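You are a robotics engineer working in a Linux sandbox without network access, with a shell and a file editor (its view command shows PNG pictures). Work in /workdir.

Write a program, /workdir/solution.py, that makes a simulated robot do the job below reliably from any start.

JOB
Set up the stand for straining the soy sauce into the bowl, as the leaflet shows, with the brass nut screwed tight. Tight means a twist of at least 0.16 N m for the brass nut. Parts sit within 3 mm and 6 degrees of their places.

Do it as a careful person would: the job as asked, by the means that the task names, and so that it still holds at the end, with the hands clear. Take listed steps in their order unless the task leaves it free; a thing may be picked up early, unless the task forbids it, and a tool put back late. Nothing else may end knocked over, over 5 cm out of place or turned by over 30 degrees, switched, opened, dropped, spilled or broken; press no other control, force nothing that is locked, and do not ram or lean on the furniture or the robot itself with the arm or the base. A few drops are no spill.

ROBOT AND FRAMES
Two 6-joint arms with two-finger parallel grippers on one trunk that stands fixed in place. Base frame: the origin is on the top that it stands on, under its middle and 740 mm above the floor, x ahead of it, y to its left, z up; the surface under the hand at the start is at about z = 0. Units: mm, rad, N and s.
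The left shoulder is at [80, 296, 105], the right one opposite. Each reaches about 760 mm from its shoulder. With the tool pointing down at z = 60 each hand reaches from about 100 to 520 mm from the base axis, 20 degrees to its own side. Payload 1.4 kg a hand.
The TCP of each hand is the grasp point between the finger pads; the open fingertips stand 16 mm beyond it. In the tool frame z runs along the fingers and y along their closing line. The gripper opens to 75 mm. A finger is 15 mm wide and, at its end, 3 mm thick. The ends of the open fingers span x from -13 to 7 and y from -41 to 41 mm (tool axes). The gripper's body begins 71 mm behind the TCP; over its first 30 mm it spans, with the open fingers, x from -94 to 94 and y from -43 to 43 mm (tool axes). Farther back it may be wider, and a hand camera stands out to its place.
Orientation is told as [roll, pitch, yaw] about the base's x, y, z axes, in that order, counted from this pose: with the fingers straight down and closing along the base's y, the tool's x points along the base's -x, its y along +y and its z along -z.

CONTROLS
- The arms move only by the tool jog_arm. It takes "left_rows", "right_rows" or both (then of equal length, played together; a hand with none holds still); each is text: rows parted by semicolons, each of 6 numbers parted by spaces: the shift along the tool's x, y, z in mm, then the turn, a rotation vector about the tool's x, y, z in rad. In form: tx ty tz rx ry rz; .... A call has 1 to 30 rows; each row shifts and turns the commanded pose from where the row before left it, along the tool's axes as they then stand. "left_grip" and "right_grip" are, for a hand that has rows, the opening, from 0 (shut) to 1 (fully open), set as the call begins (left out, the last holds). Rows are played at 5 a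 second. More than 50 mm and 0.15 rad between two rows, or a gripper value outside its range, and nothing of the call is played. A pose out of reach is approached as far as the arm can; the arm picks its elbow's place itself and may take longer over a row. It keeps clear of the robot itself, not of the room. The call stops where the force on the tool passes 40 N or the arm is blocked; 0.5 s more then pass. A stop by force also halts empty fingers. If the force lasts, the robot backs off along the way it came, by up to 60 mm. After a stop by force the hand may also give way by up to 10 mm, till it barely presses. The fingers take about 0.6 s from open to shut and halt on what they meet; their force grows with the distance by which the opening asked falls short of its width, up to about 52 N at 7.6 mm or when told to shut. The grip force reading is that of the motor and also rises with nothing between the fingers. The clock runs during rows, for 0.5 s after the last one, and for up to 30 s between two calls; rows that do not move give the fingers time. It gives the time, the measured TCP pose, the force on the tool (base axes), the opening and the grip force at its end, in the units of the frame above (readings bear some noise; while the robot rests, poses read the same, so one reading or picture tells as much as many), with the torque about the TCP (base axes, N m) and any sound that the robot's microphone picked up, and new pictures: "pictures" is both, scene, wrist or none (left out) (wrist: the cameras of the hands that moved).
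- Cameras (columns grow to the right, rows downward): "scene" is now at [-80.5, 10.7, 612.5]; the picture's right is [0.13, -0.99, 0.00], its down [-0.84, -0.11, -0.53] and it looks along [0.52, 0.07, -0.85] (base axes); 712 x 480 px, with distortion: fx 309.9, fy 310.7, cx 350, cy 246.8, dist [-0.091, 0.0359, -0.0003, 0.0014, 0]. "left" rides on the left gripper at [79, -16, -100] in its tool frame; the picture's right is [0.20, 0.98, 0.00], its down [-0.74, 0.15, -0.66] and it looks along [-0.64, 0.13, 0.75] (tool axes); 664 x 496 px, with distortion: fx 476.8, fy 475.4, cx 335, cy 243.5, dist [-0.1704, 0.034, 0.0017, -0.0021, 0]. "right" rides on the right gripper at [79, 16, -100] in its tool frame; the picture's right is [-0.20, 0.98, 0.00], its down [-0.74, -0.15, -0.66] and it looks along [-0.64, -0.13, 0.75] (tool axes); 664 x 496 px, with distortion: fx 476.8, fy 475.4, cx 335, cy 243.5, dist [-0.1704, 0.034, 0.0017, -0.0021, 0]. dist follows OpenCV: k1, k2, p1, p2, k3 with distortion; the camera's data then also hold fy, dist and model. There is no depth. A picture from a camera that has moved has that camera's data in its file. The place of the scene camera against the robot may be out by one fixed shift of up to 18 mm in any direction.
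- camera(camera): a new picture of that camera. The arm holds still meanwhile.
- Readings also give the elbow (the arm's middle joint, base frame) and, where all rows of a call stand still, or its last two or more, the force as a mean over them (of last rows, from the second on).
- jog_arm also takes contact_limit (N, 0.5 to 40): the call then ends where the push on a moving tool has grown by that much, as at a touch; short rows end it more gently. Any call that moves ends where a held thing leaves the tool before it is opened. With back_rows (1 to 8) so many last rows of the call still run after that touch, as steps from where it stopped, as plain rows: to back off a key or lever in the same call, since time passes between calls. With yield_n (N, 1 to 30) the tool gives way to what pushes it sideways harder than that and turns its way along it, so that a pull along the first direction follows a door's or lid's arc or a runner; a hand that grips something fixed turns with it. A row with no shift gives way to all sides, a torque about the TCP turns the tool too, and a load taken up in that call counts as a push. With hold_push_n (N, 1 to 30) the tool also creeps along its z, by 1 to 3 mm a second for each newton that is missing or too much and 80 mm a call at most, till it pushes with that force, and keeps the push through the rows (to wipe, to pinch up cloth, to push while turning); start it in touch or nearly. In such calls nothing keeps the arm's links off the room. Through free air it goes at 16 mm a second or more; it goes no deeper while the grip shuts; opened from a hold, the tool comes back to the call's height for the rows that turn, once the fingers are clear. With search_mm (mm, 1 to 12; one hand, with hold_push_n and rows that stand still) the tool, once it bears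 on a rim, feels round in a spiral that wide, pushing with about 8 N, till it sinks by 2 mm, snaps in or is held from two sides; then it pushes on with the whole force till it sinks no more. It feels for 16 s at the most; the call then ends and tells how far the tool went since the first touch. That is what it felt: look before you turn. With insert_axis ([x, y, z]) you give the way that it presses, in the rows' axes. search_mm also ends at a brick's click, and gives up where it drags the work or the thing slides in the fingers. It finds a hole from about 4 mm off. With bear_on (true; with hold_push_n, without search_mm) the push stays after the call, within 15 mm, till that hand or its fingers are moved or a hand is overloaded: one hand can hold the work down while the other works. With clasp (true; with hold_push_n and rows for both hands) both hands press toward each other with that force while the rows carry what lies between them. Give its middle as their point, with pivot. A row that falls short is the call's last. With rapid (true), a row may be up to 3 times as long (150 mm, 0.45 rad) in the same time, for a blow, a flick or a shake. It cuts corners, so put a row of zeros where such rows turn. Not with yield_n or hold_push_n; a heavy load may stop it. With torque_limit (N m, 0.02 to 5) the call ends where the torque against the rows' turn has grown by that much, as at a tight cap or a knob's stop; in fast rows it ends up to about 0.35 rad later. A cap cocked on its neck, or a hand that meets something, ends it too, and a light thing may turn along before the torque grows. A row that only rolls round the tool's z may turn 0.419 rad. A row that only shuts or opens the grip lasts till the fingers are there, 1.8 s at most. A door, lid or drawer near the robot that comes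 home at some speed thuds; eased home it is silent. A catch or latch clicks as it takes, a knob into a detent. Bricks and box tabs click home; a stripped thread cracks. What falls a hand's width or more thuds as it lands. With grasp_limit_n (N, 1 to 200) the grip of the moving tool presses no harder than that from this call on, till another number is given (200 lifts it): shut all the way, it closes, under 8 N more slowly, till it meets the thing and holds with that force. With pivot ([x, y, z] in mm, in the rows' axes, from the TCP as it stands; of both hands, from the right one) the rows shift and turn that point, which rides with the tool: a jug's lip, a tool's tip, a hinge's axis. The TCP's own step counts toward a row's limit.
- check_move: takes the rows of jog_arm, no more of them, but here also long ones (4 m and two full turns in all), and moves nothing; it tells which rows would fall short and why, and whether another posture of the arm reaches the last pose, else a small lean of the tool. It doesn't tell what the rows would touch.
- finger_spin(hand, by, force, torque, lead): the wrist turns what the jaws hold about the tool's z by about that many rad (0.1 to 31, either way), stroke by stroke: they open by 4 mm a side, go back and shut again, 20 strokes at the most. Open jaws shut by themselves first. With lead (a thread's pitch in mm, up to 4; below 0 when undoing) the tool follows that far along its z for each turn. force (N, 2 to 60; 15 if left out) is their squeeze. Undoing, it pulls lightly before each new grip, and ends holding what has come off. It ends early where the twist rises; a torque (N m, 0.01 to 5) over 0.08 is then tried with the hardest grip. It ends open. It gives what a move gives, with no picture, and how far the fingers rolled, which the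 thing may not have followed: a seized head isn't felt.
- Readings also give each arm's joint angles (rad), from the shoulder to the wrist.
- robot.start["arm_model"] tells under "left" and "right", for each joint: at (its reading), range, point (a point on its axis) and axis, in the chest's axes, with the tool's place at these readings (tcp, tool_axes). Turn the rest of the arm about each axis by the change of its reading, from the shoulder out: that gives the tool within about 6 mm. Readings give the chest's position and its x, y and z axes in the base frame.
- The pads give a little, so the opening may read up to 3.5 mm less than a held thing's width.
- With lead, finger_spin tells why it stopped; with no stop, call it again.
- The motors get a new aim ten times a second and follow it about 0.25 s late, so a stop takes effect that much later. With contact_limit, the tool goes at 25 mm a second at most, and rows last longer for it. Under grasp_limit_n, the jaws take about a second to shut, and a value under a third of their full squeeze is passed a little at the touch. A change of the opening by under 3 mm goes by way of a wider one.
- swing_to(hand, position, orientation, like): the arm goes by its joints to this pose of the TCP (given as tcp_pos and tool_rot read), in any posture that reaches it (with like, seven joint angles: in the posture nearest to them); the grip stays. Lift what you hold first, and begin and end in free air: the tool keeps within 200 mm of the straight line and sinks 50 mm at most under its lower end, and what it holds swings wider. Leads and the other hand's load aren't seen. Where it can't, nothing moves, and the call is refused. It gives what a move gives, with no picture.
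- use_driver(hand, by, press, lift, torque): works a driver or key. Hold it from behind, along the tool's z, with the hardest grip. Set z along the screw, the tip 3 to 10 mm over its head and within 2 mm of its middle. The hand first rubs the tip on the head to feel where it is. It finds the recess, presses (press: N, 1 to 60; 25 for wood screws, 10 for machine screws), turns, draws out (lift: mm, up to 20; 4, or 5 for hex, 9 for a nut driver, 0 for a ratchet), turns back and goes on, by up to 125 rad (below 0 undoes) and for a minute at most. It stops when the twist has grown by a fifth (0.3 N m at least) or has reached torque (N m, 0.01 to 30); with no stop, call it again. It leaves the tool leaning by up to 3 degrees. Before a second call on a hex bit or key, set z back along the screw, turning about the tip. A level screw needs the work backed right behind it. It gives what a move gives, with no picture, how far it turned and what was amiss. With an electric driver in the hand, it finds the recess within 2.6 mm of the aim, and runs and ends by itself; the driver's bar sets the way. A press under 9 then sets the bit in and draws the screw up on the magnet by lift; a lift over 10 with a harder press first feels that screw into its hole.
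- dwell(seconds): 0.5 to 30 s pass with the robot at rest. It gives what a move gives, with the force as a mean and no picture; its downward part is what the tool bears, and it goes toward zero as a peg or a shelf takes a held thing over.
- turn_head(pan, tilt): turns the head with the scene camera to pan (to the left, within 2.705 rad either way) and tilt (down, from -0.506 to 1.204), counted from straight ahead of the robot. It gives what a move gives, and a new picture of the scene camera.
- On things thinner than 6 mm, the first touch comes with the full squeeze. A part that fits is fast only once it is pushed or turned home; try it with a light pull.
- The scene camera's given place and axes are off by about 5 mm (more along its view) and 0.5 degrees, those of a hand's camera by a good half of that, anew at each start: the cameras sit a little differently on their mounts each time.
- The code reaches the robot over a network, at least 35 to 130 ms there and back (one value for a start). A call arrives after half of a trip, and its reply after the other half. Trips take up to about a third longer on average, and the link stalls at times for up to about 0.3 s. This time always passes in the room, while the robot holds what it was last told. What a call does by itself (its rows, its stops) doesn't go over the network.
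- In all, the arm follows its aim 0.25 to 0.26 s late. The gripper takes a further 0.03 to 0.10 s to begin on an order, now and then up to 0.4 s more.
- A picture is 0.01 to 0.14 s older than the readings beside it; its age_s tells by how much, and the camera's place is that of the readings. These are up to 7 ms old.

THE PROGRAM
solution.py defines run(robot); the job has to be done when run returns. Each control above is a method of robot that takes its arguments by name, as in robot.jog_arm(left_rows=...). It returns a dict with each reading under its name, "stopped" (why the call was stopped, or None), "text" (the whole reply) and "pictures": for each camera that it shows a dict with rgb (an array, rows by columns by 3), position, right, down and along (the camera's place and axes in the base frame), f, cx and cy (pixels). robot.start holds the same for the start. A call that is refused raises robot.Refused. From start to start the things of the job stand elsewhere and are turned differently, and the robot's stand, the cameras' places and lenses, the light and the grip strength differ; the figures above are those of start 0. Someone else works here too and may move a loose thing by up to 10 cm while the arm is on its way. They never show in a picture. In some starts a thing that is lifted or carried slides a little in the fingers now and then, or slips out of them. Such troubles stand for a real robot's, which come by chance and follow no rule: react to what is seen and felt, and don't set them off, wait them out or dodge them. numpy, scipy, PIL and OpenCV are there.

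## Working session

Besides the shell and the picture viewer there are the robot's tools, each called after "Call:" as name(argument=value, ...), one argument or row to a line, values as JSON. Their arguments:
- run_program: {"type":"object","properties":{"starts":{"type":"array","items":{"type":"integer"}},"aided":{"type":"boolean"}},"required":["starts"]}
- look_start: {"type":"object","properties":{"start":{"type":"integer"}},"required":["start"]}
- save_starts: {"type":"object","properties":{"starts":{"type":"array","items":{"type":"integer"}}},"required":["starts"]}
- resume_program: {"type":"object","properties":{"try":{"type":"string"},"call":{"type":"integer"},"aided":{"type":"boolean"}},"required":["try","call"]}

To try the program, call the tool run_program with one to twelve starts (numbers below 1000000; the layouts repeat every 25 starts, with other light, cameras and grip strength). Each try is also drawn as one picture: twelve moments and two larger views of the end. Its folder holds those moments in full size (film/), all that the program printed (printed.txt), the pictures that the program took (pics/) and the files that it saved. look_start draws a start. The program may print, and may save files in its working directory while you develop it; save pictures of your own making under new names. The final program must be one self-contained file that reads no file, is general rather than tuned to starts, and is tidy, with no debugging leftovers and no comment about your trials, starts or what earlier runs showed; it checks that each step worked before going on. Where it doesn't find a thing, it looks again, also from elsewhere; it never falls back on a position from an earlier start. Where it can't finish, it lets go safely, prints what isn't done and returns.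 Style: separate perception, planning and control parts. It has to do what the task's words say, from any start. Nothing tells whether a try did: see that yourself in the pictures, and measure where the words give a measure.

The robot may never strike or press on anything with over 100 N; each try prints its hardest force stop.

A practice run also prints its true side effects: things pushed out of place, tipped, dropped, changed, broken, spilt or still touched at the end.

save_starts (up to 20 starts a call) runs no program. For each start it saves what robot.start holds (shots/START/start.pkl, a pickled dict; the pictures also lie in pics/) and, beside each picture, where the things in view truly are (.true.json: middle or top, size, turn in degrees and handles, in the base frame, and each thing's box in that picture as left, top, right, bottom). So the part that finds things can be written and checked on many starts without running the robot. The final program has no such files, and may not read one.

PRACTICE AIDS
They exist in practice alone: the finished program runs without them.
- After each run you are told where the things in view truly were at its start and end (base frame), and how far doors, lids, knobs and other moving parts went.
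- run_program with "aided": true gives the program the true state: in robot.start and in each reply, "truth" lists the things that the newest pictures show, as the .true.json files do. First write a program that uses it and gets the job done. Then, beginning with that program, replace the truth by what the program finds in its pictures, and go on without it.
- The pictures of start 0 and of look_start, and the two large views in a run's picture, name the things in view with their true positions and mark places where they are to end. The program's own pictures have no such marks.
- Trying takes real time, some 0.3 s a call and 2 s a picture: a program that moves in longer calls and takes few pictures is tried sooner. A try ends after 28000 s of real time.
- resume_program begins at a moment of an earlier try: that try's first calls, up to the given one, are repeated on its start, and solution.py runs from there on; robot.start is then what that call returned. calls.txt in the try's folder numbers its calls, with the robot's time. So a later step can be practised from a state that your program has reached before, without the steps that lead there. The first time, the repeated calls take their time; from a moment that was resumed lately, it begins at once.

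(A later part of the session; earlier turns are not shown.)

```bash
cd /workdir; cat src/42_plans.py src/50_control.py
```

```text
# =============================================================================
# Planning: grips, regrasps and viewpoints
# =============================================================================

STAND_OFF = 50.0                                                # the straight way in and out along the fingers
JAW_ROOM = 18.0                                                 # opening beyond a part's width
LIFT = 30.0                                                     # the straight way up from the table
PAD_POINTS = [(-4.0, 0.0, 0.0), (-1.0, 5.0, 0.2), (1.5, 10.0, 0.6)]   # x and z on the pad, and their cost
REGRASP_COST = 20.0


def opening_for(kind):
    return min(kind.width + JAW_ROOM, FULL_OPENING)


@lru_cache(maxsize=None)
def grips_for(kind):
    """Tool poses in a part's axes at which only the pads touch it, and the cost of each."""
    leans = np.radians([*range(-165, -24, 15), *range(-24, 90, 6), *range(90, 181, 15)])
    leans = leans[abs(leans) <= kind.lean]
    pad_x, pad_z, pad_costs = np.array(PAD_POINTS).T
    grips = products(kind.pinches, turn(Y, -leans), DOWN, shift(-pad_x, 0, -pad_z))
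    costs = np.tile(pad_costs, len(grips) // len(pad_costs))
    part = [Obstacle.of_solid(kind.solid, np.eye(4))]
    for opening, back, needed in [(kind.width + 6, 0, 1.0)] + [(opening_for(kind), back, 4.0) for back in (0, 20)]:
        centres, radii = hand_spheres(None, round(opening))
        gaps = np.concatenate([gaps_to(part, apply(some, centres - back * UP), radii, 5.0)
                               for some in np.array_split(grips, 1 + len(grips) // 500)])
        grips, costs = grips[gaps > needed], costs[gaps > needed]
    return grips, costs


def hold_costs(room, kind, tools, rise, least_gap=2.0):
    """The cost of holding a part at each tool pose, with the way in, the way out and a straight rise."""
    shape, tools = tools.shape[:-2], tools.reshape(-1, 4, 4)
    wide, shut = opening_for(kind), kind.width
    ways = [(0, 0, wide), (0, STAND_OFF, wide), (rise, 0, shut), (0, 0, shut), (0, STAND_OFF / 2, wide)]
    ways += [(height, 0, shut) for height in np.linspace(0, rise, int(rise / 35) + 2)[1:-1]]
    alive, costs, gaps = np.nonzero(tools[:, 2, 2] < 0.2)[0], np.zeros(len(tools)), np.full(len(tools), np.inf)
    for up, back, _ in ways[:3]:
        costs[alive] += strain(room.postures(shift(0, 0, up) @ tools[alive] @ shift(0, 0, -back))) / 3
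        alive = alive[np.isfinite(costs[alive])]
    for up, back, opening in ways:
        if not len(alive):
            break
        postures = room.postures(shift(0, 0, up) @ tools[alive] @ shift(0, 0, -back))
        gaps[alive] = np.minimum(gaps[alive], room.gaps(postures, opening))
        alive = alive[gaps[alive] > least_gap]
    result = np.full(len(tools), np.inf)
    result[alive] = costs[alive] + 4 * np.exp(-gaps[alive] / 3.5)
    return result.reshape(shape)


@dataclass
class Stop:
    """A pose to which a part may be taken, and what it still costs to get it from there to its seat."""
    pose: np.ndarray
    rise: float
    value: float = 0.0


class Transfer:
    """The cheapest way to bring a part to its seat: straight, or by setting it down and taking it anew."""

    def __init__(self, world, part, seat, rise):
        self.world, self.part, self.kind = world, part, part.kind
        self.rooms = {side: Room(world, arm, [part], alone=True) for side, arm in world.arms.items()}
        self.grips, self.grip_costs = grips_for(self.kind)
        self.seat = Stop(seat, rise)
        self.stops, self.rests_tried = [self.seat], 0
        self.onward = {side: self.costs_at(side, self.seat, self.grips).min(1) for side in SIDES}

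    def costs_at(self, side, stop, grips, least_gap=2.0):
        """Costs by grip and by symmetry of the part."""
        tools = stop.pose @ self.kind.symmetry @ grips[:, None]
        return hold_costs(self.rooms[side], self.kind, tools, stop.rise, least_gap)

    def best_pick(self, stop):
        """The cost, the side and the tool pose of the best way to take the part on from a stop."""
        choices = [(np.inf, "", None)]
        for side, onward in self.onward.items():
            useful = np.isfinite(onward)
            if useful.any():
                costs = self.costs_at(side, stop, self.grips[useful]) + (onward + self.grip_costs)[useful, None]
                grip, turned = np.unravel_index(costs.argmin(), costs.shape)
                choices.append((costs.min(), side, stop.pose @ self.kind.symmetry[turned] @ self.grips[useful][grip]))
        return min(choices, key=lambda choice: choice[0])

    def widen(self):
        """Allow the part to be set down in the next of its ways of lying."""
        groups = self.kind.resting_poses[not self.kind.stands:]
        if self.rests_tried == len(groups):
            raise Setback("no way was found to hold it")
        poses = products(clear_places(self.world, self.part), groups[self.rests_tried][::2])
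        self.rests_tried += 1
        stops = [Stop(pose, LIFT) for pose in poses]
        for stop in stops:
            stop.value = REGRASP_COST + self.best_pick(stop)[0]
        stops = [stop for stop in stops if np.isfinite(stop.value)]
        some = np.random.default_rng(0).permutation(len(self.grips))[:300]
        for stop, (side, onward) in itertools.product(stops, self.onward.items()):
            onward[some] = np.minimum(onward[some], self.costs_at(side, stop, self.grips[some]).min(1) + stop.value)
        self.stops += stops

    def pick(self, rise):
        """The side and the tool pose with which to take the part where it lies."""
        while True:
            cost, side, tool = self.best_pick(Stop(self.part.pose(), rise))
            if np.isfinite(cost):
                return side, tool
            self.widen()

    def destination(self, side):
        """The stop to go to with the part as it is held, and the part's pose there."""
        grip = inverse(self.part.relative())[None]
        while True:
            for stop in sorted(self.stops, key=lambda stop: stop.value):
                costs = self.costs_at(side, stop, grip, least_gap=-1.0)[0]
                if np.isfinite(costs.min()):
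                    return stop, stop.pose @ self.kind.symmetry[costs.argmin()]
            self.widen()


def clear_places(world, part, count=5):
    """Level places with room round them, spread over the part of the table that both arms reach."""
    heights = world.top_at(TABLE_GRID).reshape(TABLE_SHAPE).astype(np.float32)
    free = (world.is_open(TABLE_GRID, [part]) & (world.table_depth > 20)).reshape(TABLE_SHAPE) & (heights < BASE_HEIGHT)
    level = cv2.morphologyEx(heights, cv2.MORPH_GRADIENT, np.ones((3, 3))) == 0
    space, flat = (8 * cv2.distanceTransform(mask.astype(np.uint8), cv2.DIST_L2, 3).ravel() for mask in (free, level))
    radius = part.solid.radius
    marks = np.minimum(space - radius, 50) - 0.15 * norm((TABLE_GRID - (330, 0)) * (1.5, 0.6))
    marks[(flat < radius + 4) | (space < radius + 15)] = -np.inf
    places = []
    while len(places) < count and np.isfinite(marks.max()):
        places.append(shift(*TABLE_GRID[marks.argmax()], heights.ravel()[marks.argmax()]))
        marks[norm(TABLE_GRID - places[-1][:2, 3]) < 110] = -np.inf
    return np.reshape(places, (-1, 4, 4))


def longest_stroke(room, kind, seat, grip):
    """The headings between which a held part can be turned clockwise about its upright axis."""
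    headings = np.arange(72) * np.pi / 36
    free = np.isfinite(hold_costs(room, kind, seat @ turn(Z, headings) @ grip, 12.0, least_gap=0.0))
    runs = [next((length for length in range(72) if not free[first - length]), 72) for first in range(72)]
    first = int(np.argmax(runs))
    return headings[first], headings[first] - max(runs[first] - 1, 0) * np.pi / 36


def viewpoints(room, target, distance, elevation, unlike=()):
    """Postures, best first, in which a hand's camera has a clear view of a point.

    The wished distance and elevation are met where the arm can; so is the wish to look
    across some directions.
    """
    azimuths, elevations, ranges, rolls = (axis.ravel() for axis in np.meshgrid(
        np.arange(24) * np.pi / 12, np.radians([6, 15, 25, 35, 45, 55, 68]),
        distance * np.array([0.85, 1, 1.25, 1.6]), np.radians([0, 30, -30, 60, -60, 90, -90])))
    sights = shift(*target) @ turn(Z, azimuths) @ turn(Y, elevations + np.pi / 2)
    cameras = sights @ shift(0, 0, -ranges) @ turn(Z, rolls - np.pi / 2) @ turn(X, -0.16)
    postures = room.postures(cameras @ inverse(room.arm.lens()))
    costs = (0.4 * strain(postures) + 4 * np.log(ranges / distance) ** 2 + 2.5 * (elevations - elevation) ** 2
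             + 0.1 * norm(np.nan_to_num(postures) - room.arm.posture))
    for direction in unlike:
        costs += 3 * (sights[:, :3, 2] @ direction) ** 4
    order = np.argsort(costs)[:min(400, np.isfinite(costs).sum())]
    rays = apply(sights[order], np.linspace(-45, -0.75 * distance, 12)[:, None] * UP)
    costs[order] += 0.25 * (14 - room.gaps_of(rays, np.zeros(12), 14.0))
    order = order[room.gaps(postures[order], FULL_OPENING, enough=31.0) > 30]
    return [(costs[index], postures[index]) for index in sorted(order, key=lambda index: costs[index])]
# =============================================================================
# Control: soft joints with friction
# =============================================================================

STIFFNESS = np.array([80.0, 80.0, 80.0, 10.0, 10.0, 10.0])                # N m / rad
DRY_FRICTION = np.array([0.0053, 0.007, 0.008, 0.009, 0.010, 0.012])      # rad of lag
LOAD_FRICTION = np.array([0.0, 0.0018, 0.0019, 0.010, 0.006, 0.0])        # rad of lag per N m carried
SAG = np.array([0.0, 0.00033, 0.00062, 0.0014, 0.010, 0.0])               # rad per N m of the arm's own weight
ROW_LIMIT = np.array([48.0, 0.145])                                       # mm and rad a row
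NO_FORCE = np.zeros(3)


def step_sizes(joints):
    """The shift and the turn of the tool between successive postures."""
    poses = tool_pose(joints)
    return norm(to_step(inverse(poses[:-1]) @ poses[1:]).reshape(-1, 2, 3))


def paced(corners, pace):
    """Postures along a path of straight joint moves, one for each row; pace is a share of the top speed."""
    share = np.linspace(0, 1, 12, endpoint=False)[:, None]
    dense = np.vstack([a + (b - a) * share for a, b in zip(corners, corners[1:])] + [corners[-1]])
    time = np.r_[0, np.cumsum((step_sizes(dense) / (pace * ROW_LIMIT)).max(1) + 1e-9)]
    rows = np.r_[0.5, np.ones(int(time[-1])), 0.6, 0.3, 0.1]
    marks = np.cumsum(rows) / rows.sum() * time[-1]
    return np.stack([np.interp(marks, time, column) for column in dense.T], 1)


def between(start, end, count):
    """Poses evenly along the straight way from one pose to another, without the first."""
    shares = np.arange(1, count + 1)[:, None] / count
    return start @ from_step(shares * to_step(inverse(start) @ end))


class Leads:
    """Learns for each joint by how much its command must lead: a steady bias, and a factor on its friction."""
    SCATTER = 0.0035

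    def __init__(self):
        self.mean = np.tile([0.0, 1.0], (6, 1))
        self.covariance = np.tile(np.diag([0.004, 0.2]) ** 2, (6, 1, 1))

    def loosen(self, bias, factor):
        self.covariance[:, 0, 0] += np.square(bias)
        self.covariance[:, 1, 1] += factor ** 2

    def learn(self, rubbing, short):
        """Take in how far each joint fell short after moving against a signed friction (0 if it stood)."""
        slopes = np.c_[rubbing != 0, rubbing]
        shared = np.einsum("jab,jb->ja", self.covariance, slopes)
        gains = shared / ((shared * slopes).sum(1) + self.SCATTER ** 2)[:, None]
        self.mean += gains * np.clip(short, -0.04, 0.04)[:, None]
        self.mean[:, 1] = np.clip(self.mean[:, 1], 0.4, 2.0)
        self.covariance -= gains[:, :, None] * shared[:, None]


class Hand:
    """Drives one arm: leads each joint by its friction and its load, so that it comes to rest where wanted."""

    def __init__(self, rig, arm):
        self.rig, self.arm, self.side = rig, arm, arm.side
        self.command = read_joints(rig.reply, self.side)
        self.way = np.zeros(6)   # the direction in which each joint last moved
        self.leads = Leads()

    def note(self, reply):
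        readings = read_joints(reply, self.side)
        lag = (self.neutral(readings) - self.command) / (self.friction(readings) * self.leads.mean[:, 1])
        self.arm.note(readings, np.clip(lag, -1, 1), reply[self.side + "_gripper_width"])

    def friction(self, joints):
        return DRY_FRICTION + LOAD_FRICTION * abs(weight_torques(joints) + self.arm.load_torques(joints))

    def neutral(self, joints):
        """The commands that just bear the weights in some postures."""
        return joints - SAG * weight_torques(joints) - self.arm.load_torques(joints) / STIFFNESS + self.leads.mean[:, 0]

    def led(self, path, ways):
        """The commands that bring the joints to some postures, moving in the given directions."""
        return self.neutral(path) + ways * (self.friction(path) * self.leads.mean[:, 1] + self.arm.play)

    def take_load(self, body):
        """Reckon with a held thing's weight from now on, or with none."""
        before = self.arm.load_torques(self.arm.posture)
        self.arm.load = body
        self.leads.mean[:, 0] *= body is not None
        self.leads.loosen(0.4 * abs(self.arm.load_torques(self.arm.posture) - before) / STIFFNESS, 0.0)

    def rows_for(self, commands):
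        """The rows of jog_arm for joint commands, split where they are too long, and the command after each."""
        corners = np.vstack([self.command, commands])
        splits = np.ceil((step_sizes(corners) / ROW_LIMIT).max(1) + 1e-6).astype(int)
        commands = np.vstack([np.linspace(a, b, n + 1)[1:] for a, b, n in zip(corners, corners[1:], splits)])
        poses = tool_pose(np.vstack([self.command, commands]))
        return [" ".join(f"{value:.5f}" for value in row) for row in to_step(inverse(poses[:-1]) @ poses[1:])], commands

    def send(self, commands, **options):
        rows, commands = self.rows_for(commands)
        for first in range(0, len(rows), 30):
            self.command = commands[first:first + 30][-1]
            reply = self.rig.call("jog_arm", **{self.side + "_rows": ";".join(rows[first:first + 30])}, **options)
            if reply["stopped"]:
                self.resync()
                raise Setback(f"the {self.side} arm was stopped: {reply['stopped']}")

    def resync(self):
        """Command the arm to where it stands, so that the command is known again."""
        readings = self.arm.readings
        self.command, self.way = self.neutral(readings), np.zeros(6)
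        pose = ARM_FEET[self.side] @ tool_pose(self.command) @ inverse(DOWN)
        self.rig.call("swing_to", hand=self.side, position=pose[:3, 3].tolist(),
                      orientation=Rotation.from_matrix(pose[:3, :3]).as_euler("xyz").tolist(),
                      like=self.rig.reply[self.side + "_joint angles"])

    def follow(self, path, force=NO_FORCE, twist=0.0, free=True):
        """Follow postures, one a row, pushing with a force and a twist about the vertical; free: touching nothing."""
        if not np.isfinite(path).all():
            raise Setback(f"the {self.side} arm cannot reach so far")
        marks, ways = self.arm.posture, []
        for posture in path:
            moving = abs(posture - marks) > 0.0012
            self.way, marks = np.where(moving, np.sign(posture - marks), self.way), np.where(moving, posture, marks)
            ways.append(self.way)
        moved = marks != self.arm.posture
        torques = tool_torques(path, np.zeros(3), force) + twist * joint_axes(link_poses(path))[..., 2]
        self.leads.loosen(0.001 + 0.003 * min(abs(path[-1] - self.arm.posture).max(), 1), 0.03)
        self.send(self.led(path, np.array(ways)) + torques / STIFFNESS)
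        if free:
            self.leads.learn(moved * self.way * self.friction(path[-1]), path[-1] - self.arm.posture)

    def travel(self, corners):
        """Go through free air by some postures."""
        self.follow(paced(corners, 0.5 if self.arm.load else 0.8))

    def glide(self, tool, speed=40.0, force=NO_FORCE, free=True):
        """Go straight to a pose of the tool, at so many mm a second."""
        start = self.arm.pose()
        size = norm(to_step(inverse(start) @ tool).reshape(2, 3)) @ (1, 120)
        path = self.arm.posture_for(between(start, tool, 1 + int(5 * size / speed)))
        self.follow(np.vstack([path, path[-1]]), force, free=free)

    def trim(self, tool, point, tolerance, tries=4):
        """Bring a point that rides with the tool to where it is at a pose, moving as few joints as will do it."""
        subsets = np.array(list(itertools.product((0, 1), repeat=6)))
        weights = np.diag([1, 1, 0.4, 50, 50, 50]) @ block_diag(tool[:3, :3], tool[:3, :3]) @ adjoint(shift(*-point))
        for _ in range(tries):
            posture = self.arm.posture
            error, slopes = weights @ to_step(inverse(self.arm.pose()) @ tool), weights @ tool_slopes(posture)
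            changes = np.linalg.pinv(slopes * subsets[:, None]) @ error
            risks = norm(changes @ slopes.T - error) ** 2 + subsets @ norm(0.002 * slopes.T) ** 2
            if norm(error) < tolerance or risks.argmin() == 0:
                return
            chosen, change = subsets[risks.argmin()] > 0, changes[risks.argmin()]
            self.way = np.where(chosen, np.sign(change), self.way)
            self.leads.loosen(0.002 * chosen, 0.02)
            self.send(np.tile(np.where(chosen, self.led(posture + change, self.way), self.command), (2, 1)))
            self.leads.learn(chosen * self.way * self.friction(posture), posture + change - self.arm.posture)

    def relax(self):
        """Take the strain out of the joints, leaving the tool where it is."""
        self.way = np.zeros(6)
        self.send(self.neutral(self.arm.posture)[None])

    def set_opening(self, opening, **options):
        grip = float(np.clip(opening / FULL_OPENING, 0, 1))
        self.send(self.command[None], **{self.side + "_grip": grip}, **options)

    def close(self, force):
        self.set_opening(0.0, grasp_limit_n=force)


class Rig:
    """The robot's controls; every reply is passed on to the world's beliefs."""

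    def __init__(self, robot, world):
        self.robot, self.world, self.reply = robot, world, robot.start
        self.hands = {side: Hand(self, arm) for side, arm in world.arms.items()}
        for hand in self.hands.values():
            hand.note(self.reply)

    def call(self, control, **arguments):
        reply = getattr(self.robot, control)(**arguments)
        if "left_joint angles" in reply:
            self.reply = reply
            for hand in self.hands.values():
                hand.note(reply)
        return reply

    def picture(self, name):
        return self.call("camera", camera=name)["pictures"][name]

    def other(self, hand):
        return next(other for other in self.hands.values() if other is not hand)

    def go(self, hand, posture):
        """Take an arm round all obstacles to a posture."""
        if abs(hand.arm.posture - posture).max() > 0.03:
            hand.travel(Room(self.world, hand.arm).route(posture))

    def park(self, hand):
        self.go(hand, PARKED)

    def unfold(self):
        """Raise both arms from where they start, without knowing yet what stands near them."""
        for hand in self.hands.values():
            hand.resync()
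            start = hand.arm.posture
            hand.travel([start, start - (0, 0.6, 0, 0, 0, 0), PARKED])
```

```bash
cd /workdir; cat src/60_scout.py src/62_worker.py src/70_job.py; cat dev/x_dev.py dev/x_a.py
```

```text
# =============================================================================
# The job: looking
# =============================================================================

SURVEY_PANS = (-0.6, 0.0, 0.6)
SEARCH_ORDER = ("bowl", "spacer", "gauze disc", "nut", "basket", "lower arm", "upper arm", "cup", "funnel")
PART_KINDS = {step.part: step.kind for step in STEPS}


class Scout:
    """Moves the cameras about to find things and to make sure of them."""

    def __init__(self, rig):
        self.rig, self.world = rig, rig.world
        self.things = {}

    def look(self, name):
        """Take a picture and fit all trusted things to it.  Returns it, and how well it bears each one out."""
        view = self.world.view(name, self.rig.picture(name))
        verdict = self.world.register(view, [body for body in self.world.bodies if body.trusted])
        for body, support in verdict.items():
            if support < 0.3 and body.carrier is None and max(verdict.values()) > 0.6:
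                body.trusted = False
        return view, verdict

    def look_at(self, target, distance=250.0, elevation=0.75, hands=None, unlike=()):
        """Bring a hand's camera to a clear view of a point, and look."""
        hands = hands or self.rig.hands.values()
        for crowded in (True, False):
            choices = [(cost + index, hand, posture) for hand in hands for index, (cost, posture) in enumerate(
                viewpoints(Room(self.world, hand.arm), target, distance, elevation, unlike)[:3])]
            for _, hand, posture in sorted(choices, key=lambda choice: choice[0]):
                try:
                    self.rig.go(hand, posture)
                except Setback:
                    continue
                return self.look(hand.side)[0]
            if crowded:
                for hand in hands:
                    self.rig.park(hand)
        raise Setback("no camera can be brought to see the place")

    def scene_views(self, tilt=1.0):
        """Pictures of the whole table from the head, with the arms out of the way."""
        for hand in self.rig.hands.values():
            self.rig.park(hand)
        return [self.world.view("scene", self.rig.call("turn_head", pan=pan, tilt=tilt)["pictures"]["scene"])
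                for pan in SURVEY_PANS]

    def note(self, name, kind, sighting):
        """Believe a thing to be where it was sighted."""
        body = self.things.get(name) or self.things.setdefault(name, self.world.add(kind))
        body.put(None, sighting.pose, resting_spread(kind, sighting.pose))
        return body

    def survey(self):
        """Find everything roughly from the head, then make sure of it from near by."""
        for hand in self.rig.hands.values():
            for opening in (25.0, FULL_OPENING):
                hand.set_opening(opening)
                self.world.align_fingers(hand.arm, self.rig.picture(hand.side))
        views = self.survey_furniture()
        holder = self.things["green board"].pose() @ POST_HOLDER
        self.note("post", POST, Sighting(1.0, holder))
        for name in SEARCH_ORDER:
            self.note(name, PART_KINDS[name], find(self.world, views, PART_KINDS[name]))
        for hand in self.rig.hands.values():
            board = self.things["green board" if hand.side == "left" else "blue board"]
            for body, distance in ((self.things["base"], 430.0), (board, 340.0)):
                self.look_at(body.pose()[:3, 3], distance, hands=[hand])
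            self.rig.park(hand)
        self.inspect_doubtful()

    def survey_furniture(self):
        for tilt in (1.0, 0.85, 1.15):
            views = self.scene_views(tilt)
            scores = []
            for name, kind in FURNITURE.items():
                if kind is LEAFLET:
                    spot = self.things["base"].pose()[:2, 3] + (250, -170)
                    sighting = sight(self.world, clearest_view(views, spot, 200), kind, spot, 150, self.bodies_of(name))
                else:
                    sighting = find(self.world, views, kind, self.bodies_of(name))
                self.note(name, kind, sighting).trusted = kind is not TUB and sighting.score > 0.6
                scores.append(sighting.score)
            if min(scores[:3]) > 0.6:
                for view in views:
                    self.world.register(view, [body for body in self.world.bodies if body.trusted])
                self.world.table_depth = table_spots(self.world, views)
                return views
        raise Setback("the base and the two boards were not all found")

    def bodies_of(self, name):
        return [self.things[name]] if name in self.things else []

    def doubtful(self):
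        return [name for name, body in self.things.items() if not body.trusted and body.kind not in (TUB, LEAFLET)]

    def inspect_doubtful(self):
        """Make sure of every thing that has only been seen from afar, or is not where it was."""
        for name in sorted(self.doubtful(), key=lambda name: self.things[name].pose()[1, 3]):
            if not self.things[name].trusted:
                self.inspect(name, insist=False)
        for name in self.doubtful():
            self.inspect(name, insist=True)

    def confirm(self, view, name, spot, reach):
        """Trust a thing if a close picture shows it plainly near a spot."""
        body = self.things[name]
        skip = [other for other in self.world.bodies if not other.trusted and other.kind.width] + [body]
        for groups in (1, None):
            sighting = sight(self.world, view, body.kind, spot, reach, skip, groups)
            if sighting.score > 0.9:
                break
        if sighting.score > 0.68:
            self.note(name, body.kind, sighting)
            body.trusted = self.world.register(view, [body]).get(body, 0.0) > 0.45
        return body.trusted

    def inspect(self, name, insist):
        """Look closely where a thing is believed to be; if told to insist, search on till it is found."""
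        body, vain, unlike = self.things[name], [], []
        for attempt in range(7 if insist else 1):
            middle = apply(body.pose(), body.solid.middle[None])[0]
            view = self.look_at(middle, 200 + 1.2 * body.solid.radius + 50 * attempt % 100, unlike=unlike[-1:])
            camera = view.source.camera()
            for other in self.doubtful():
                centre = self.things[other].kind.centre(self.things[other].pose())
                seen = apply(inverse(camera), centre[None])[0]
                if other == name or (norm(seen) < 380 and unit(seen)[2] > 0.88 and view.shows(seen[None])[0]):
                    self.confirm(view, other, centre[:2], 25.0)
            if body.trusted or not insist:
                return
            vain.append(middle[:2])
            unlike.append(camera[:3, 2])
            skip = [self.things[other] for other in self.doubtful()]
            sighting = find(self.world, [view], body.kind, skip)
            if sighting.score > 0.68 and self.confirm(view, name, body.kind.centre(sighting.pose)[:2], 15.0):
                return
            if attempt % 3 != 1:
                views = self.scene_views(1.0 + 0.05 * (attempt % 3))
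                self.note(name, body.kind, find(self.world, views, body.kind, skip, vain))
        raise Setback(f"the {name} was not found")
# =============================================================================
# The job: handling
# =============================================================================

GRIP_FORCE = 28.0
HOVER = 14.0                                    # height over the mouth of a seat at which a part is lined up
IN_HAND = spread((4, 0.5, 4), (0.04, 0.1, 0.04))  # how a part may have slid in the fingers
PUSHES = (2.5, 4.5, 7.0)


class Worker:
    """Takes parts up, carries them and fits them, watching all the while."""

    def __init__(self, scout):
        self.scout, self.rig, self.world, self.things = scout, scout.rig, scout.world, scout.things

    def holder(self, part):
        """The hand that holds a part, if any."""
        return next((hand for hand in self.rig.hands.values() if hand.arm.load is part), None)

    def grasps(self, hand, kind):
        """Whether the jaws stand as they do on a part of this kind."""
        return max(kind.width - 4.5, 1.2) < hand.arm.opening < kind.width + 4

    def hold(self, hand, part, relative):
        """Believe a part to be in a hand at about this pose."""
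        carry = adjoint(inverse(relative))
        part.put(hand.arm, relative, carry @ IN_HAND @ carry.T)
        if hand.arm.load is not part:
            hand.take_load(part)

    def let_go(self, hand, carrier, covariance):
        """Open the fingers; the part stays about where it is."""
        part, pose = hand.arm.load, hand.arm.load.pose()
        hand.take_load(None)
        hand.relax()
        part.put(carrier, pose if carrier is None else inverse(carrier.pose()) @ pose, covariance)
        hand.set_opening(opening_for(part.kind))

    def back_off(self, hand):
        hand.glide(hand.arm.pose() @ shift(0, 0, -STAND_OFF), 70.0)

    def check_hold(self, hand, witness=None):
        """Measure anew how a part lies in the fingers."""
        part = hand.arm.load
        if not self.grasps(hand, part.kind):
            raise Setback("it is no longer between the fingers")
        self.hold(hand, part, part.relative())
        supports = [self.scout.look(each.side)[1].get(part, 0.0) for each in (hand, witness) if each]
        if max(supports) < 0.45:
            raise Setback("it has moved too far in the fingers")

    def pick(self, part, transfer):
        """Take a part from where it lies."""
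        rise = self.clearing_height(part)
        side, tool = transfer.pick(rise)
        hand, grip = self.rig.hands[side], inverse(part.pose()) @ tool
        self.rig.park(self.rig.other(hand))
        hand.set_opening(opening_for(part.kind))
        self.rig.go(hand, hand.arm.posture_for(tool @ shift(0, 0, -STAND_OFF)))
        for back in (20.0, 0.0, 0.0):
            before = part.pose()
            if self.scout.look(side)[1].get(part, 0.0) < 0.4 or norm((part.pose() - before)[:3, 3]) > 10:
                part.trusted = False
                raise Setback("it is not where it was")
            tool = part.pose() @ grip @ shift(0, 0, -back)
            if norm((tool - hand.arm.pose())[:3, 3]) > 4:
                hand.glide(tool)
            hand.trim(tool, np.zeros(3), 1.2 if back == 0 else 3.0)
        relative = inverse(hand.arm.pose()) @ part.pose()
        hand.close(GRIP_FORCE)
        if not self.grasps(hand, part.kind):
            part.trusted = False
            hand.set_opening(opening_for(part.kind))
            raise Setback("the fingers did not close on it")
        off_centre = apply(relative @ grip, np.zeros((1, 3)))[0, 1]
        self.hold(hand, part, shift(0, -off_centre, 0) @ relative)
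        hand.glide(shift(0, 0, rise) @ hand.arm.pose())
        self.check_hold(hand)
        return hand

    def clearing_height(self, part):
        """How far a part must rise straight up to be free of what is round it."""
        obstacles = Room(self.world, self.world.arms["left"], [part], alone=True).obstacles
        heights = np.arange(0.0, 140.0, 4.0)
        clouds = apply(shift(0, 0, heights) @ part.pose(), part.solid.cloud)
        tight = gaps_to(obstacles, clouds, np.zeros(len(part.solid.cloud)), 8.0) < 6
        return max(LIFT, heights[tight].max(initial=0) + 12)

    def carry(self, hand, pose):
        """Take a held part through free air to a pose."""
        self.rig.go(hand, hand.arm.posture_for(pose @ inverse(hand.arm.load.relative())))

    def set_down(self, hand, pose):
        """Stand a held part on a flat top."""
        part = hand.arm.load
        self.carry(hand, shift(0, 0, LIFT) @ pose)
        self.check_hold(hand)
        tool = pose @ inverse(part.relative())
        hand.glide(shift(0, 0, 6) @ tool)
        hand.trim(shift(0, 0, 6) @ tool, np.zeros(3), 2.5)
        hand.glide(shift(0, 0, -1.5) @ tool, 15.0, free=False)
        self.let_go(hand, None, resting_spread(part.kind, pose))
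        self.back_off(hand)
        part.trusted = self.scout.look(hand.side)[1].get(part, 0.0) > 0.45

    def call_witness(self, hand, target):
        """Bring the other hand's camera to watch a place from the side; None where it cannot."""
        witness = self.rig.other(hand)
        witness.set_opening(FULL_OPENING)
        try:
            self.scout.look_at(target, 220.0, 0.3, [witness], [hand.arm.camera()[:3, 2]])
        except Setback:
            return None
        return witness

    def insert(self, hand, step, seat):
        """Lower a held part onto its seat, given in its host's axes.  Returns the witness."""
        part, host = hand.arm.load, self.things[step.host]

        def tool_at(height):
            return host.pose() @ shift(0, 0, height) @ seat @ inverse(part.relative())

        def height_now():
            return (inverse(host.pose()) @ part.pose())[2, 3] - seat[2, 3]

        def lower_to(height):
            hand.glide(tool_at(height), 10.0 + 0.6 * abs(height_now() - height), free=False)
            for push in PUSHES:
                if height_now() < max(height, 0) + 1.5:
                    break
                self.wiggle(hand, tool_at(height_now() - 1), push)
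            return height_now() < max(height, 0) + 2.5

        self.carry(hand, host.pose() @ shift(0, 0, step.travel + HOVER) @ seat)
        self.check_hold(hand)
        mouth = apply(host.pose() @ seat, np.array([(0, 0, step.mouth)]))[0] + step.travel * UP
        witness = self.call_witness(hand, mouth)
        for _ in range(4):
            for height in (8, 4):
                tool = tool_at(step.travel + height)
                tip = apply(part.relative() @ inverse(seat) @ step.seat, np.array([(0, 0, step.mouth)]))[0]
                hand.glide(tool, 25.0)
                hand.trim(tool, tip, 0.1 * height + 0.5)
                self.check_hold(hand, witness)
            hand.trim(tool_at(step.travel + 3.5), tip, 0.7)
            for height in descent(step):
                lower_to(height)
                self.check_hold(hand, witness)
                if height_now() > max(height, 0) + 2 and not lower_to(height):
                    break
            else:
                return witness
            hand.glide(tool_at(step.travel + HOVER), 25.0)
            self.check_hold(hand, witness)
        raise Setback("it would not go onto its seat")

    def wiggle(self, hand, tool, push):
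        """Bear down gently while feeling round in a widening and narrowing spiral."""
        phases = np.arange(1, 25) / 24
        radii, angles = 3.0 * np.sin(np.pi * phases) ** 0.7, 6 * np.pi * phases
        tools = shift(radii * np.cos(angles), radii * np.sin(angles), 0) @ tool
        hand.follow(hand.arm.posture_for(tools), force=-push * UP, free=False)
        hand.relax()

    def seat_error(self, step):
        """The step from a part's seat to where it is, about the edge that bears; its symmetry is allowed for."""
        part, bearing = self.things[step.part], shift(0, 0, step.mouth)
        seen = inverse(self.things[step.host].pose() @ step.seat @ bearing) @ part.pose() @ part.kind.symmetry @ bearing
        errors = to_step(seen)
        error = errors[norm(errors[:, 3:]).argmin()]
        return error * (1, 1, 1, 1, 1, part.kind.symmetry is not ROUND)

    def check_seat(self, step, cameras):
        """Make sure by pictures that a part sits on its seat, and from then on believe it held there."""
        part, host = self.things[step.part], self.things[step.host]
        about = adjoint(shift(0, 0, step.mouth))
        part.put(host, inverse(host.pose()) @ part.pose(), about @ spread(3, 0.07) @ about.T)
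        part.trusted = True
        support = max(self.scout.look(side)[1].get(part, 0.0) for side in cameras)
        error, (side_play, tilt_play, heading_play) = self.seat_error(step), step.play
        if (support < 0.45 or norm(error[:2]) > side_play + 3.5 or abs(error[2]) > 2.0
                or norm(error[3:5]) > 0.07 or abs(error[5]) > 0.085):
            part.put(None, part.pose(), resting_spread(part.kind, part.pose()))
            part.trusted = support >= 0.45
            raise Setback(f"it lies {norm(error[:3]):.1f} mm and {np.degrees(norm(error[3:])):.0f} degrees off its seat")
        limits = np.array([side_play, side_play, 0.2, tilt_play, tilt_play, heading_play])
        part.put(host, step.seat @ from_step(np.clip(error, -limits, limits) * (0.5, 0.5, 0, 0.5, 0.5, 1)),
                 about @ spread(0.7 * limits[:3], 0.7 * limits[3:]) @ about.T)

    def fit(self, step):
        """One try at a step of the leaflet, from whatever state its part is in."""
        part, host = self.things[step.part], self.things[step.host]
        for _ in range(4):
            hand = self.holder(part)
            if not hand:
                self.scout.inspect_doubtful()
            transfer = Transfer(self.world, part, host.pose() @ step.seat, step.travel + HOVER)
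            hand = hand or self.pick(part, transfer)
            stop, pose = transfer.destination(hand.side)
            if stop is transfer.seat:
                break
            self.set_down(hand, pose)
        else:
            raise Setback("no grip brought it to its seat")
        witness = self.insert(hand, step, inverse(host.pose()) @ pose)
        self.let_go(hand, host, spread(1.0, 0.02))
        self.back_off(hand)
        self.check_seat(step, [each.side for each in (hand, witness) if each])


def descent(step):
    """The heights over its seat by which a part goes down: first just into the mouth, at last a little beyond."""
    first = step.travel - min(8.0, 0.4 * step.travel)
    return np.linspace(first, -1.0, 2 + int(first / 45))
# =============================================================================
# The job: the leaflet's steps
# =============================================================================

def run(robot):
    rig = Rig(robot, World())
    scout = Scout(rig)
    worker = Worker(scout)
    rig.unfold()
    scout.survey()
    for step in STEPS:
        worker.fit(step)
# ---- development wrapper: logs, checkpoints
import pickle, time, traceback, io, sys
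np.set_printoptions(precision=1, suppress=True, linewidth=200)
class D: n=0; log=None; rec=None; t=0; scout=None; t0=time.time(); pic=None; truth={}
def say(*a):
    if D.log is None: D.log=open('log.txt','w'); D.rec=open('rec.pkl','wb')
    print(f'[{D.n} {D.t:.0f}s]',*a,file=D.log,flush=True)
def nm(b): return next((k for k,v in D.scout.things.items() if v is b),'?')
def wrap(cls,name):
    def deco(f):
        old=getattr(cls,name); setattr(cls,name,lambda self,*a,**k: f(old,self,*a,**k))
    return deco
@wrap(Rig,'call')
def _(old,self,control,**k):
    r=old(self,control,**k); D.n+=1; D.t=r.get('t',D.t)
    if r.get('pictures'): D.pic=(D.n,list(r['pictures'])[0])
    if r.get('stopped'): say('STOPPED',r['stopped'])
    for line in r.get('text','').split('\n'):
        if 'sound' in line.lower() or 'heard' in line.lower(): say('SOUND',line)
    if D.rec: pickle.dump(dict(k='call',n=D.n,control=control,args=k,rep={a:b for a,b in r.items() if a not in('pictures',)},cmd={s:h.command for s,h in self.hands.items()},post={s:h.arm.posture for s,h in self.hands.items()}),D.rec)
    return r
@wrap(World,'register')
def _(old,self,view,bodies,*a,**k):
    self.recall(view); c0=view.source.camera(); rel0={b:inverse(c0)@b.pose() for b in bodies}; t0=time.time()
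    v=old(self,view,bodies,*a,**k); c1=view.source.camera()
    held=''
    for b in bodies:
        if isinstance(b.carrier,Arm) and b in v: held+=f' held {to_step(b.anchor@from_step(self.belief.mean[b.block])@inverse(b.anchor))*[1,1,1,1e3,1e3,1e3]}'
    say('  reg',D.pic,to_step(inverse(c0)@c1)*[1,1,1,1e3,1e3,1e3],f'{time.time()-t0:.1f}s',' '.join(f'{nm(b)[:7]}:{s:.2f}' for b,s in v.items()),held)
    pickle.dump(dict(k='reg',pic=D.pic,cam=c1,bodies=[(nm(b),b.pose()) for b in self.bodies],verdict={nm(b):s for b,s in v.items()},tools={s:(a.pose(),a.opening) for s,a in self.arms.items()}),D.rec); D.rec.flush()
    return v
@wrap(World,'align_fingers')
def _(old,self,arm,p):
    s=old(self,arm,p); say('fingers',arm.side,f'{s:.2f}',self.belief.mean[arm.mount]*[1,1,1,1e3,1e3,1e3]); return s
@wrap(Scout,'note')
def _(old,self,name,kind,s):
    say('note',name,f'{s.score:.2f}',kind.centre(s.pose),f'tilt {tilt_of(s.pose):.2f}'); return old(self,name,kind,s)
def err(h,tool):
    p=h.arm.pose(); return np.r_[p[:3,3]-tool[:3,3],to_step(p@inverse(tool))[3:]*1e3]
@wrap(Hand,'glide')
def _(old,self,tool,*a,**k):
    d=tool[:3,3]-self.arm.pose()[:3,3]; old(self,tool,*a,**k); say('glide',self.side,d,'err',err(self,tool),'F',self.rig.reply[self.side+'_force'],self.arm.opening)
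@wrap(Hand,'trim')
def _(old,self,tool,point,*a,**k):
    n=D.n; old(self,tool,point,*a,**k); say('trim',D.n-n,'err',(apply(self.arm.pose(),point[None])-apply(tool,point[None]))[0],err(self,tool)[3:],'bias',self.leads.mean[:,0]*1e3,'f',np.round(self.leads.mean[:,1],2).tolist())
@wrap(Hand,'travel')
def _(old,self,c):
    old(self,c); say('travel',self.side,len(c),np.round(c[-1],2).tolist(),'short',(c[-1]-self.arm.posture)*1e3)
@wrap(Hand,'set_opening')
def _(old,self,o,**k):
    old(self,o,**k); say('opening',self.side,o,'->',self.arm.opening,self.rig.reply[self.side+'_gripper_force'])
@wrap(Worker,'wiggle')
def _(old,self,h,tool,push):
    p=h.arm.pose(); old(self,h,tool,push); say('WIGGLE',push,err(h,p))
@wrap(Worker,'check_hold')
def _(old,self,h,w=None):
    old(self,h,w); p=h.arm.load; st=D.step; off=inverse(self.things[st.host].pose()@st.seat)@p.pose()
    g=inverse(p.relative()); say('hold',nm(p),'tcp',g[:3,3],'z',np.round(g[:3,2],2).tolist(),'| off',apply(off,np.array([(0,0,st.mouth)]))[0]-(0,0,st.mouth),off[:2,2]*1e3,f'yaw {np.arctan2(off[1,0],off[0,0])*1e3:.0f}')
@wrap(Worker,'seat_error')
def _(old,self,st):
    e=old(self,st); say('seat',st.part,e*[1,1,1,1e3,1e3,1e3]); return e
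@wrap(Worker,'fit')
def _(old,self,st):
    D.step=st; say('=====',st.part); old(self,st); print(st.part,'done',D.n,f'{D.t:.0f}s real {time.time()-D.t0:.0f}s'); checkpoint(st.part.split()[0])
@wrap(Scout,'survey')
def _(old,self):
    D.scout=self; say('survey'); old(self); print('survey done',D.n,f'{D.t:.0f}s real {time.time()-D.t0:.0f}s'); checkpoint('survey')
_oi=Setback.__init__
def _si(self,*a): _oi(self,*a); say('SETBACK',*a)
Setback.__init__=_si
KINDS=[*FURNITURE.values(),*PART_KINDS.values()]
def checkpoint(tag):
    s=D.scout; W=s.world; ref=lambda c: None if c is None else c.side if isinstance(c,Arm) else nm(c)
    pickle.dump(dict(n=D.n,mean=W.belief.mean,cov=W.belief.covariance,white=W.white,depth=W.table_depth,told=W.head.told,
        bodies=[(nm(b),KINDS.index(b.kind),ref(b.carrier),b.anchor,b.trusted) for b in W.bodies],
        arms={k:(a.readings,a.lag,a.opening,ref(a.load),a.looks) for k,a in W.arms.items()},
        hands={k:(h.command,h.way,h.leads.mean,h.leads.covariance) for k,h in s.rig.hands.items()}),open(f'ck_{tag}.pkl','wb'))
    say('CHECKPOINT',tag,D.n)
def restore(robot,path):
    c=pickle.load(open(path,'rb')); W=World()
    class R0:
        start=robot.start if 'left_joint angles' in robot.start else robot.dwell(seconds=.5)
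        def __getattr__(s,k): return getattr(robot,k)
    rig=Rig(R0(),W); s=D.scout=Scout(rig); D.n=c['n']+('left_joint angles' not in robot.start); say('restored',path)
    for name,k,_,_,_ in c['bodies']: s.things[name]=W.add(KINDS[k])
    get=lambda r: None if r is None else W.arms.get(r) or s.things[r]
    for name,_,car,anchor,tr in c['bodies']: b=s.things[name]; b.carrier,b.anchor,b.trusted=get(car),anchor,tr
    W.belief.mean,W.belief.covariance,W.white,W.table_depth,W.head.told=c['mean'],c['cov'],c['white'],c['depth'],c['told']
    for k,a in W.arms.items(): a.readings,a.lag,a.opening,l,a.looks=c['arms'][k]; a.load=get(l)
    for k,h in rig.hands.items(): h.command,h.way,h.leads.mean,h.leads.covariance=c['hands'][k]
    return rig,s
_run=run
def run(robot):
    try: (RUN if 'RUN' in globals() else _run)(robot)
    except BaseException as e:
        say(traceback.format_exc()); print(traceback.format_exc()[-600:])
def RUN(robot):
    rig = Rig(robot, World()); scout = D.scout = Scout(rig); worker = Worker(scout); say('go')
    rig.unfold(); scout.survey()
    for step in STEPS[:7]:
        worker.fit(step)
```

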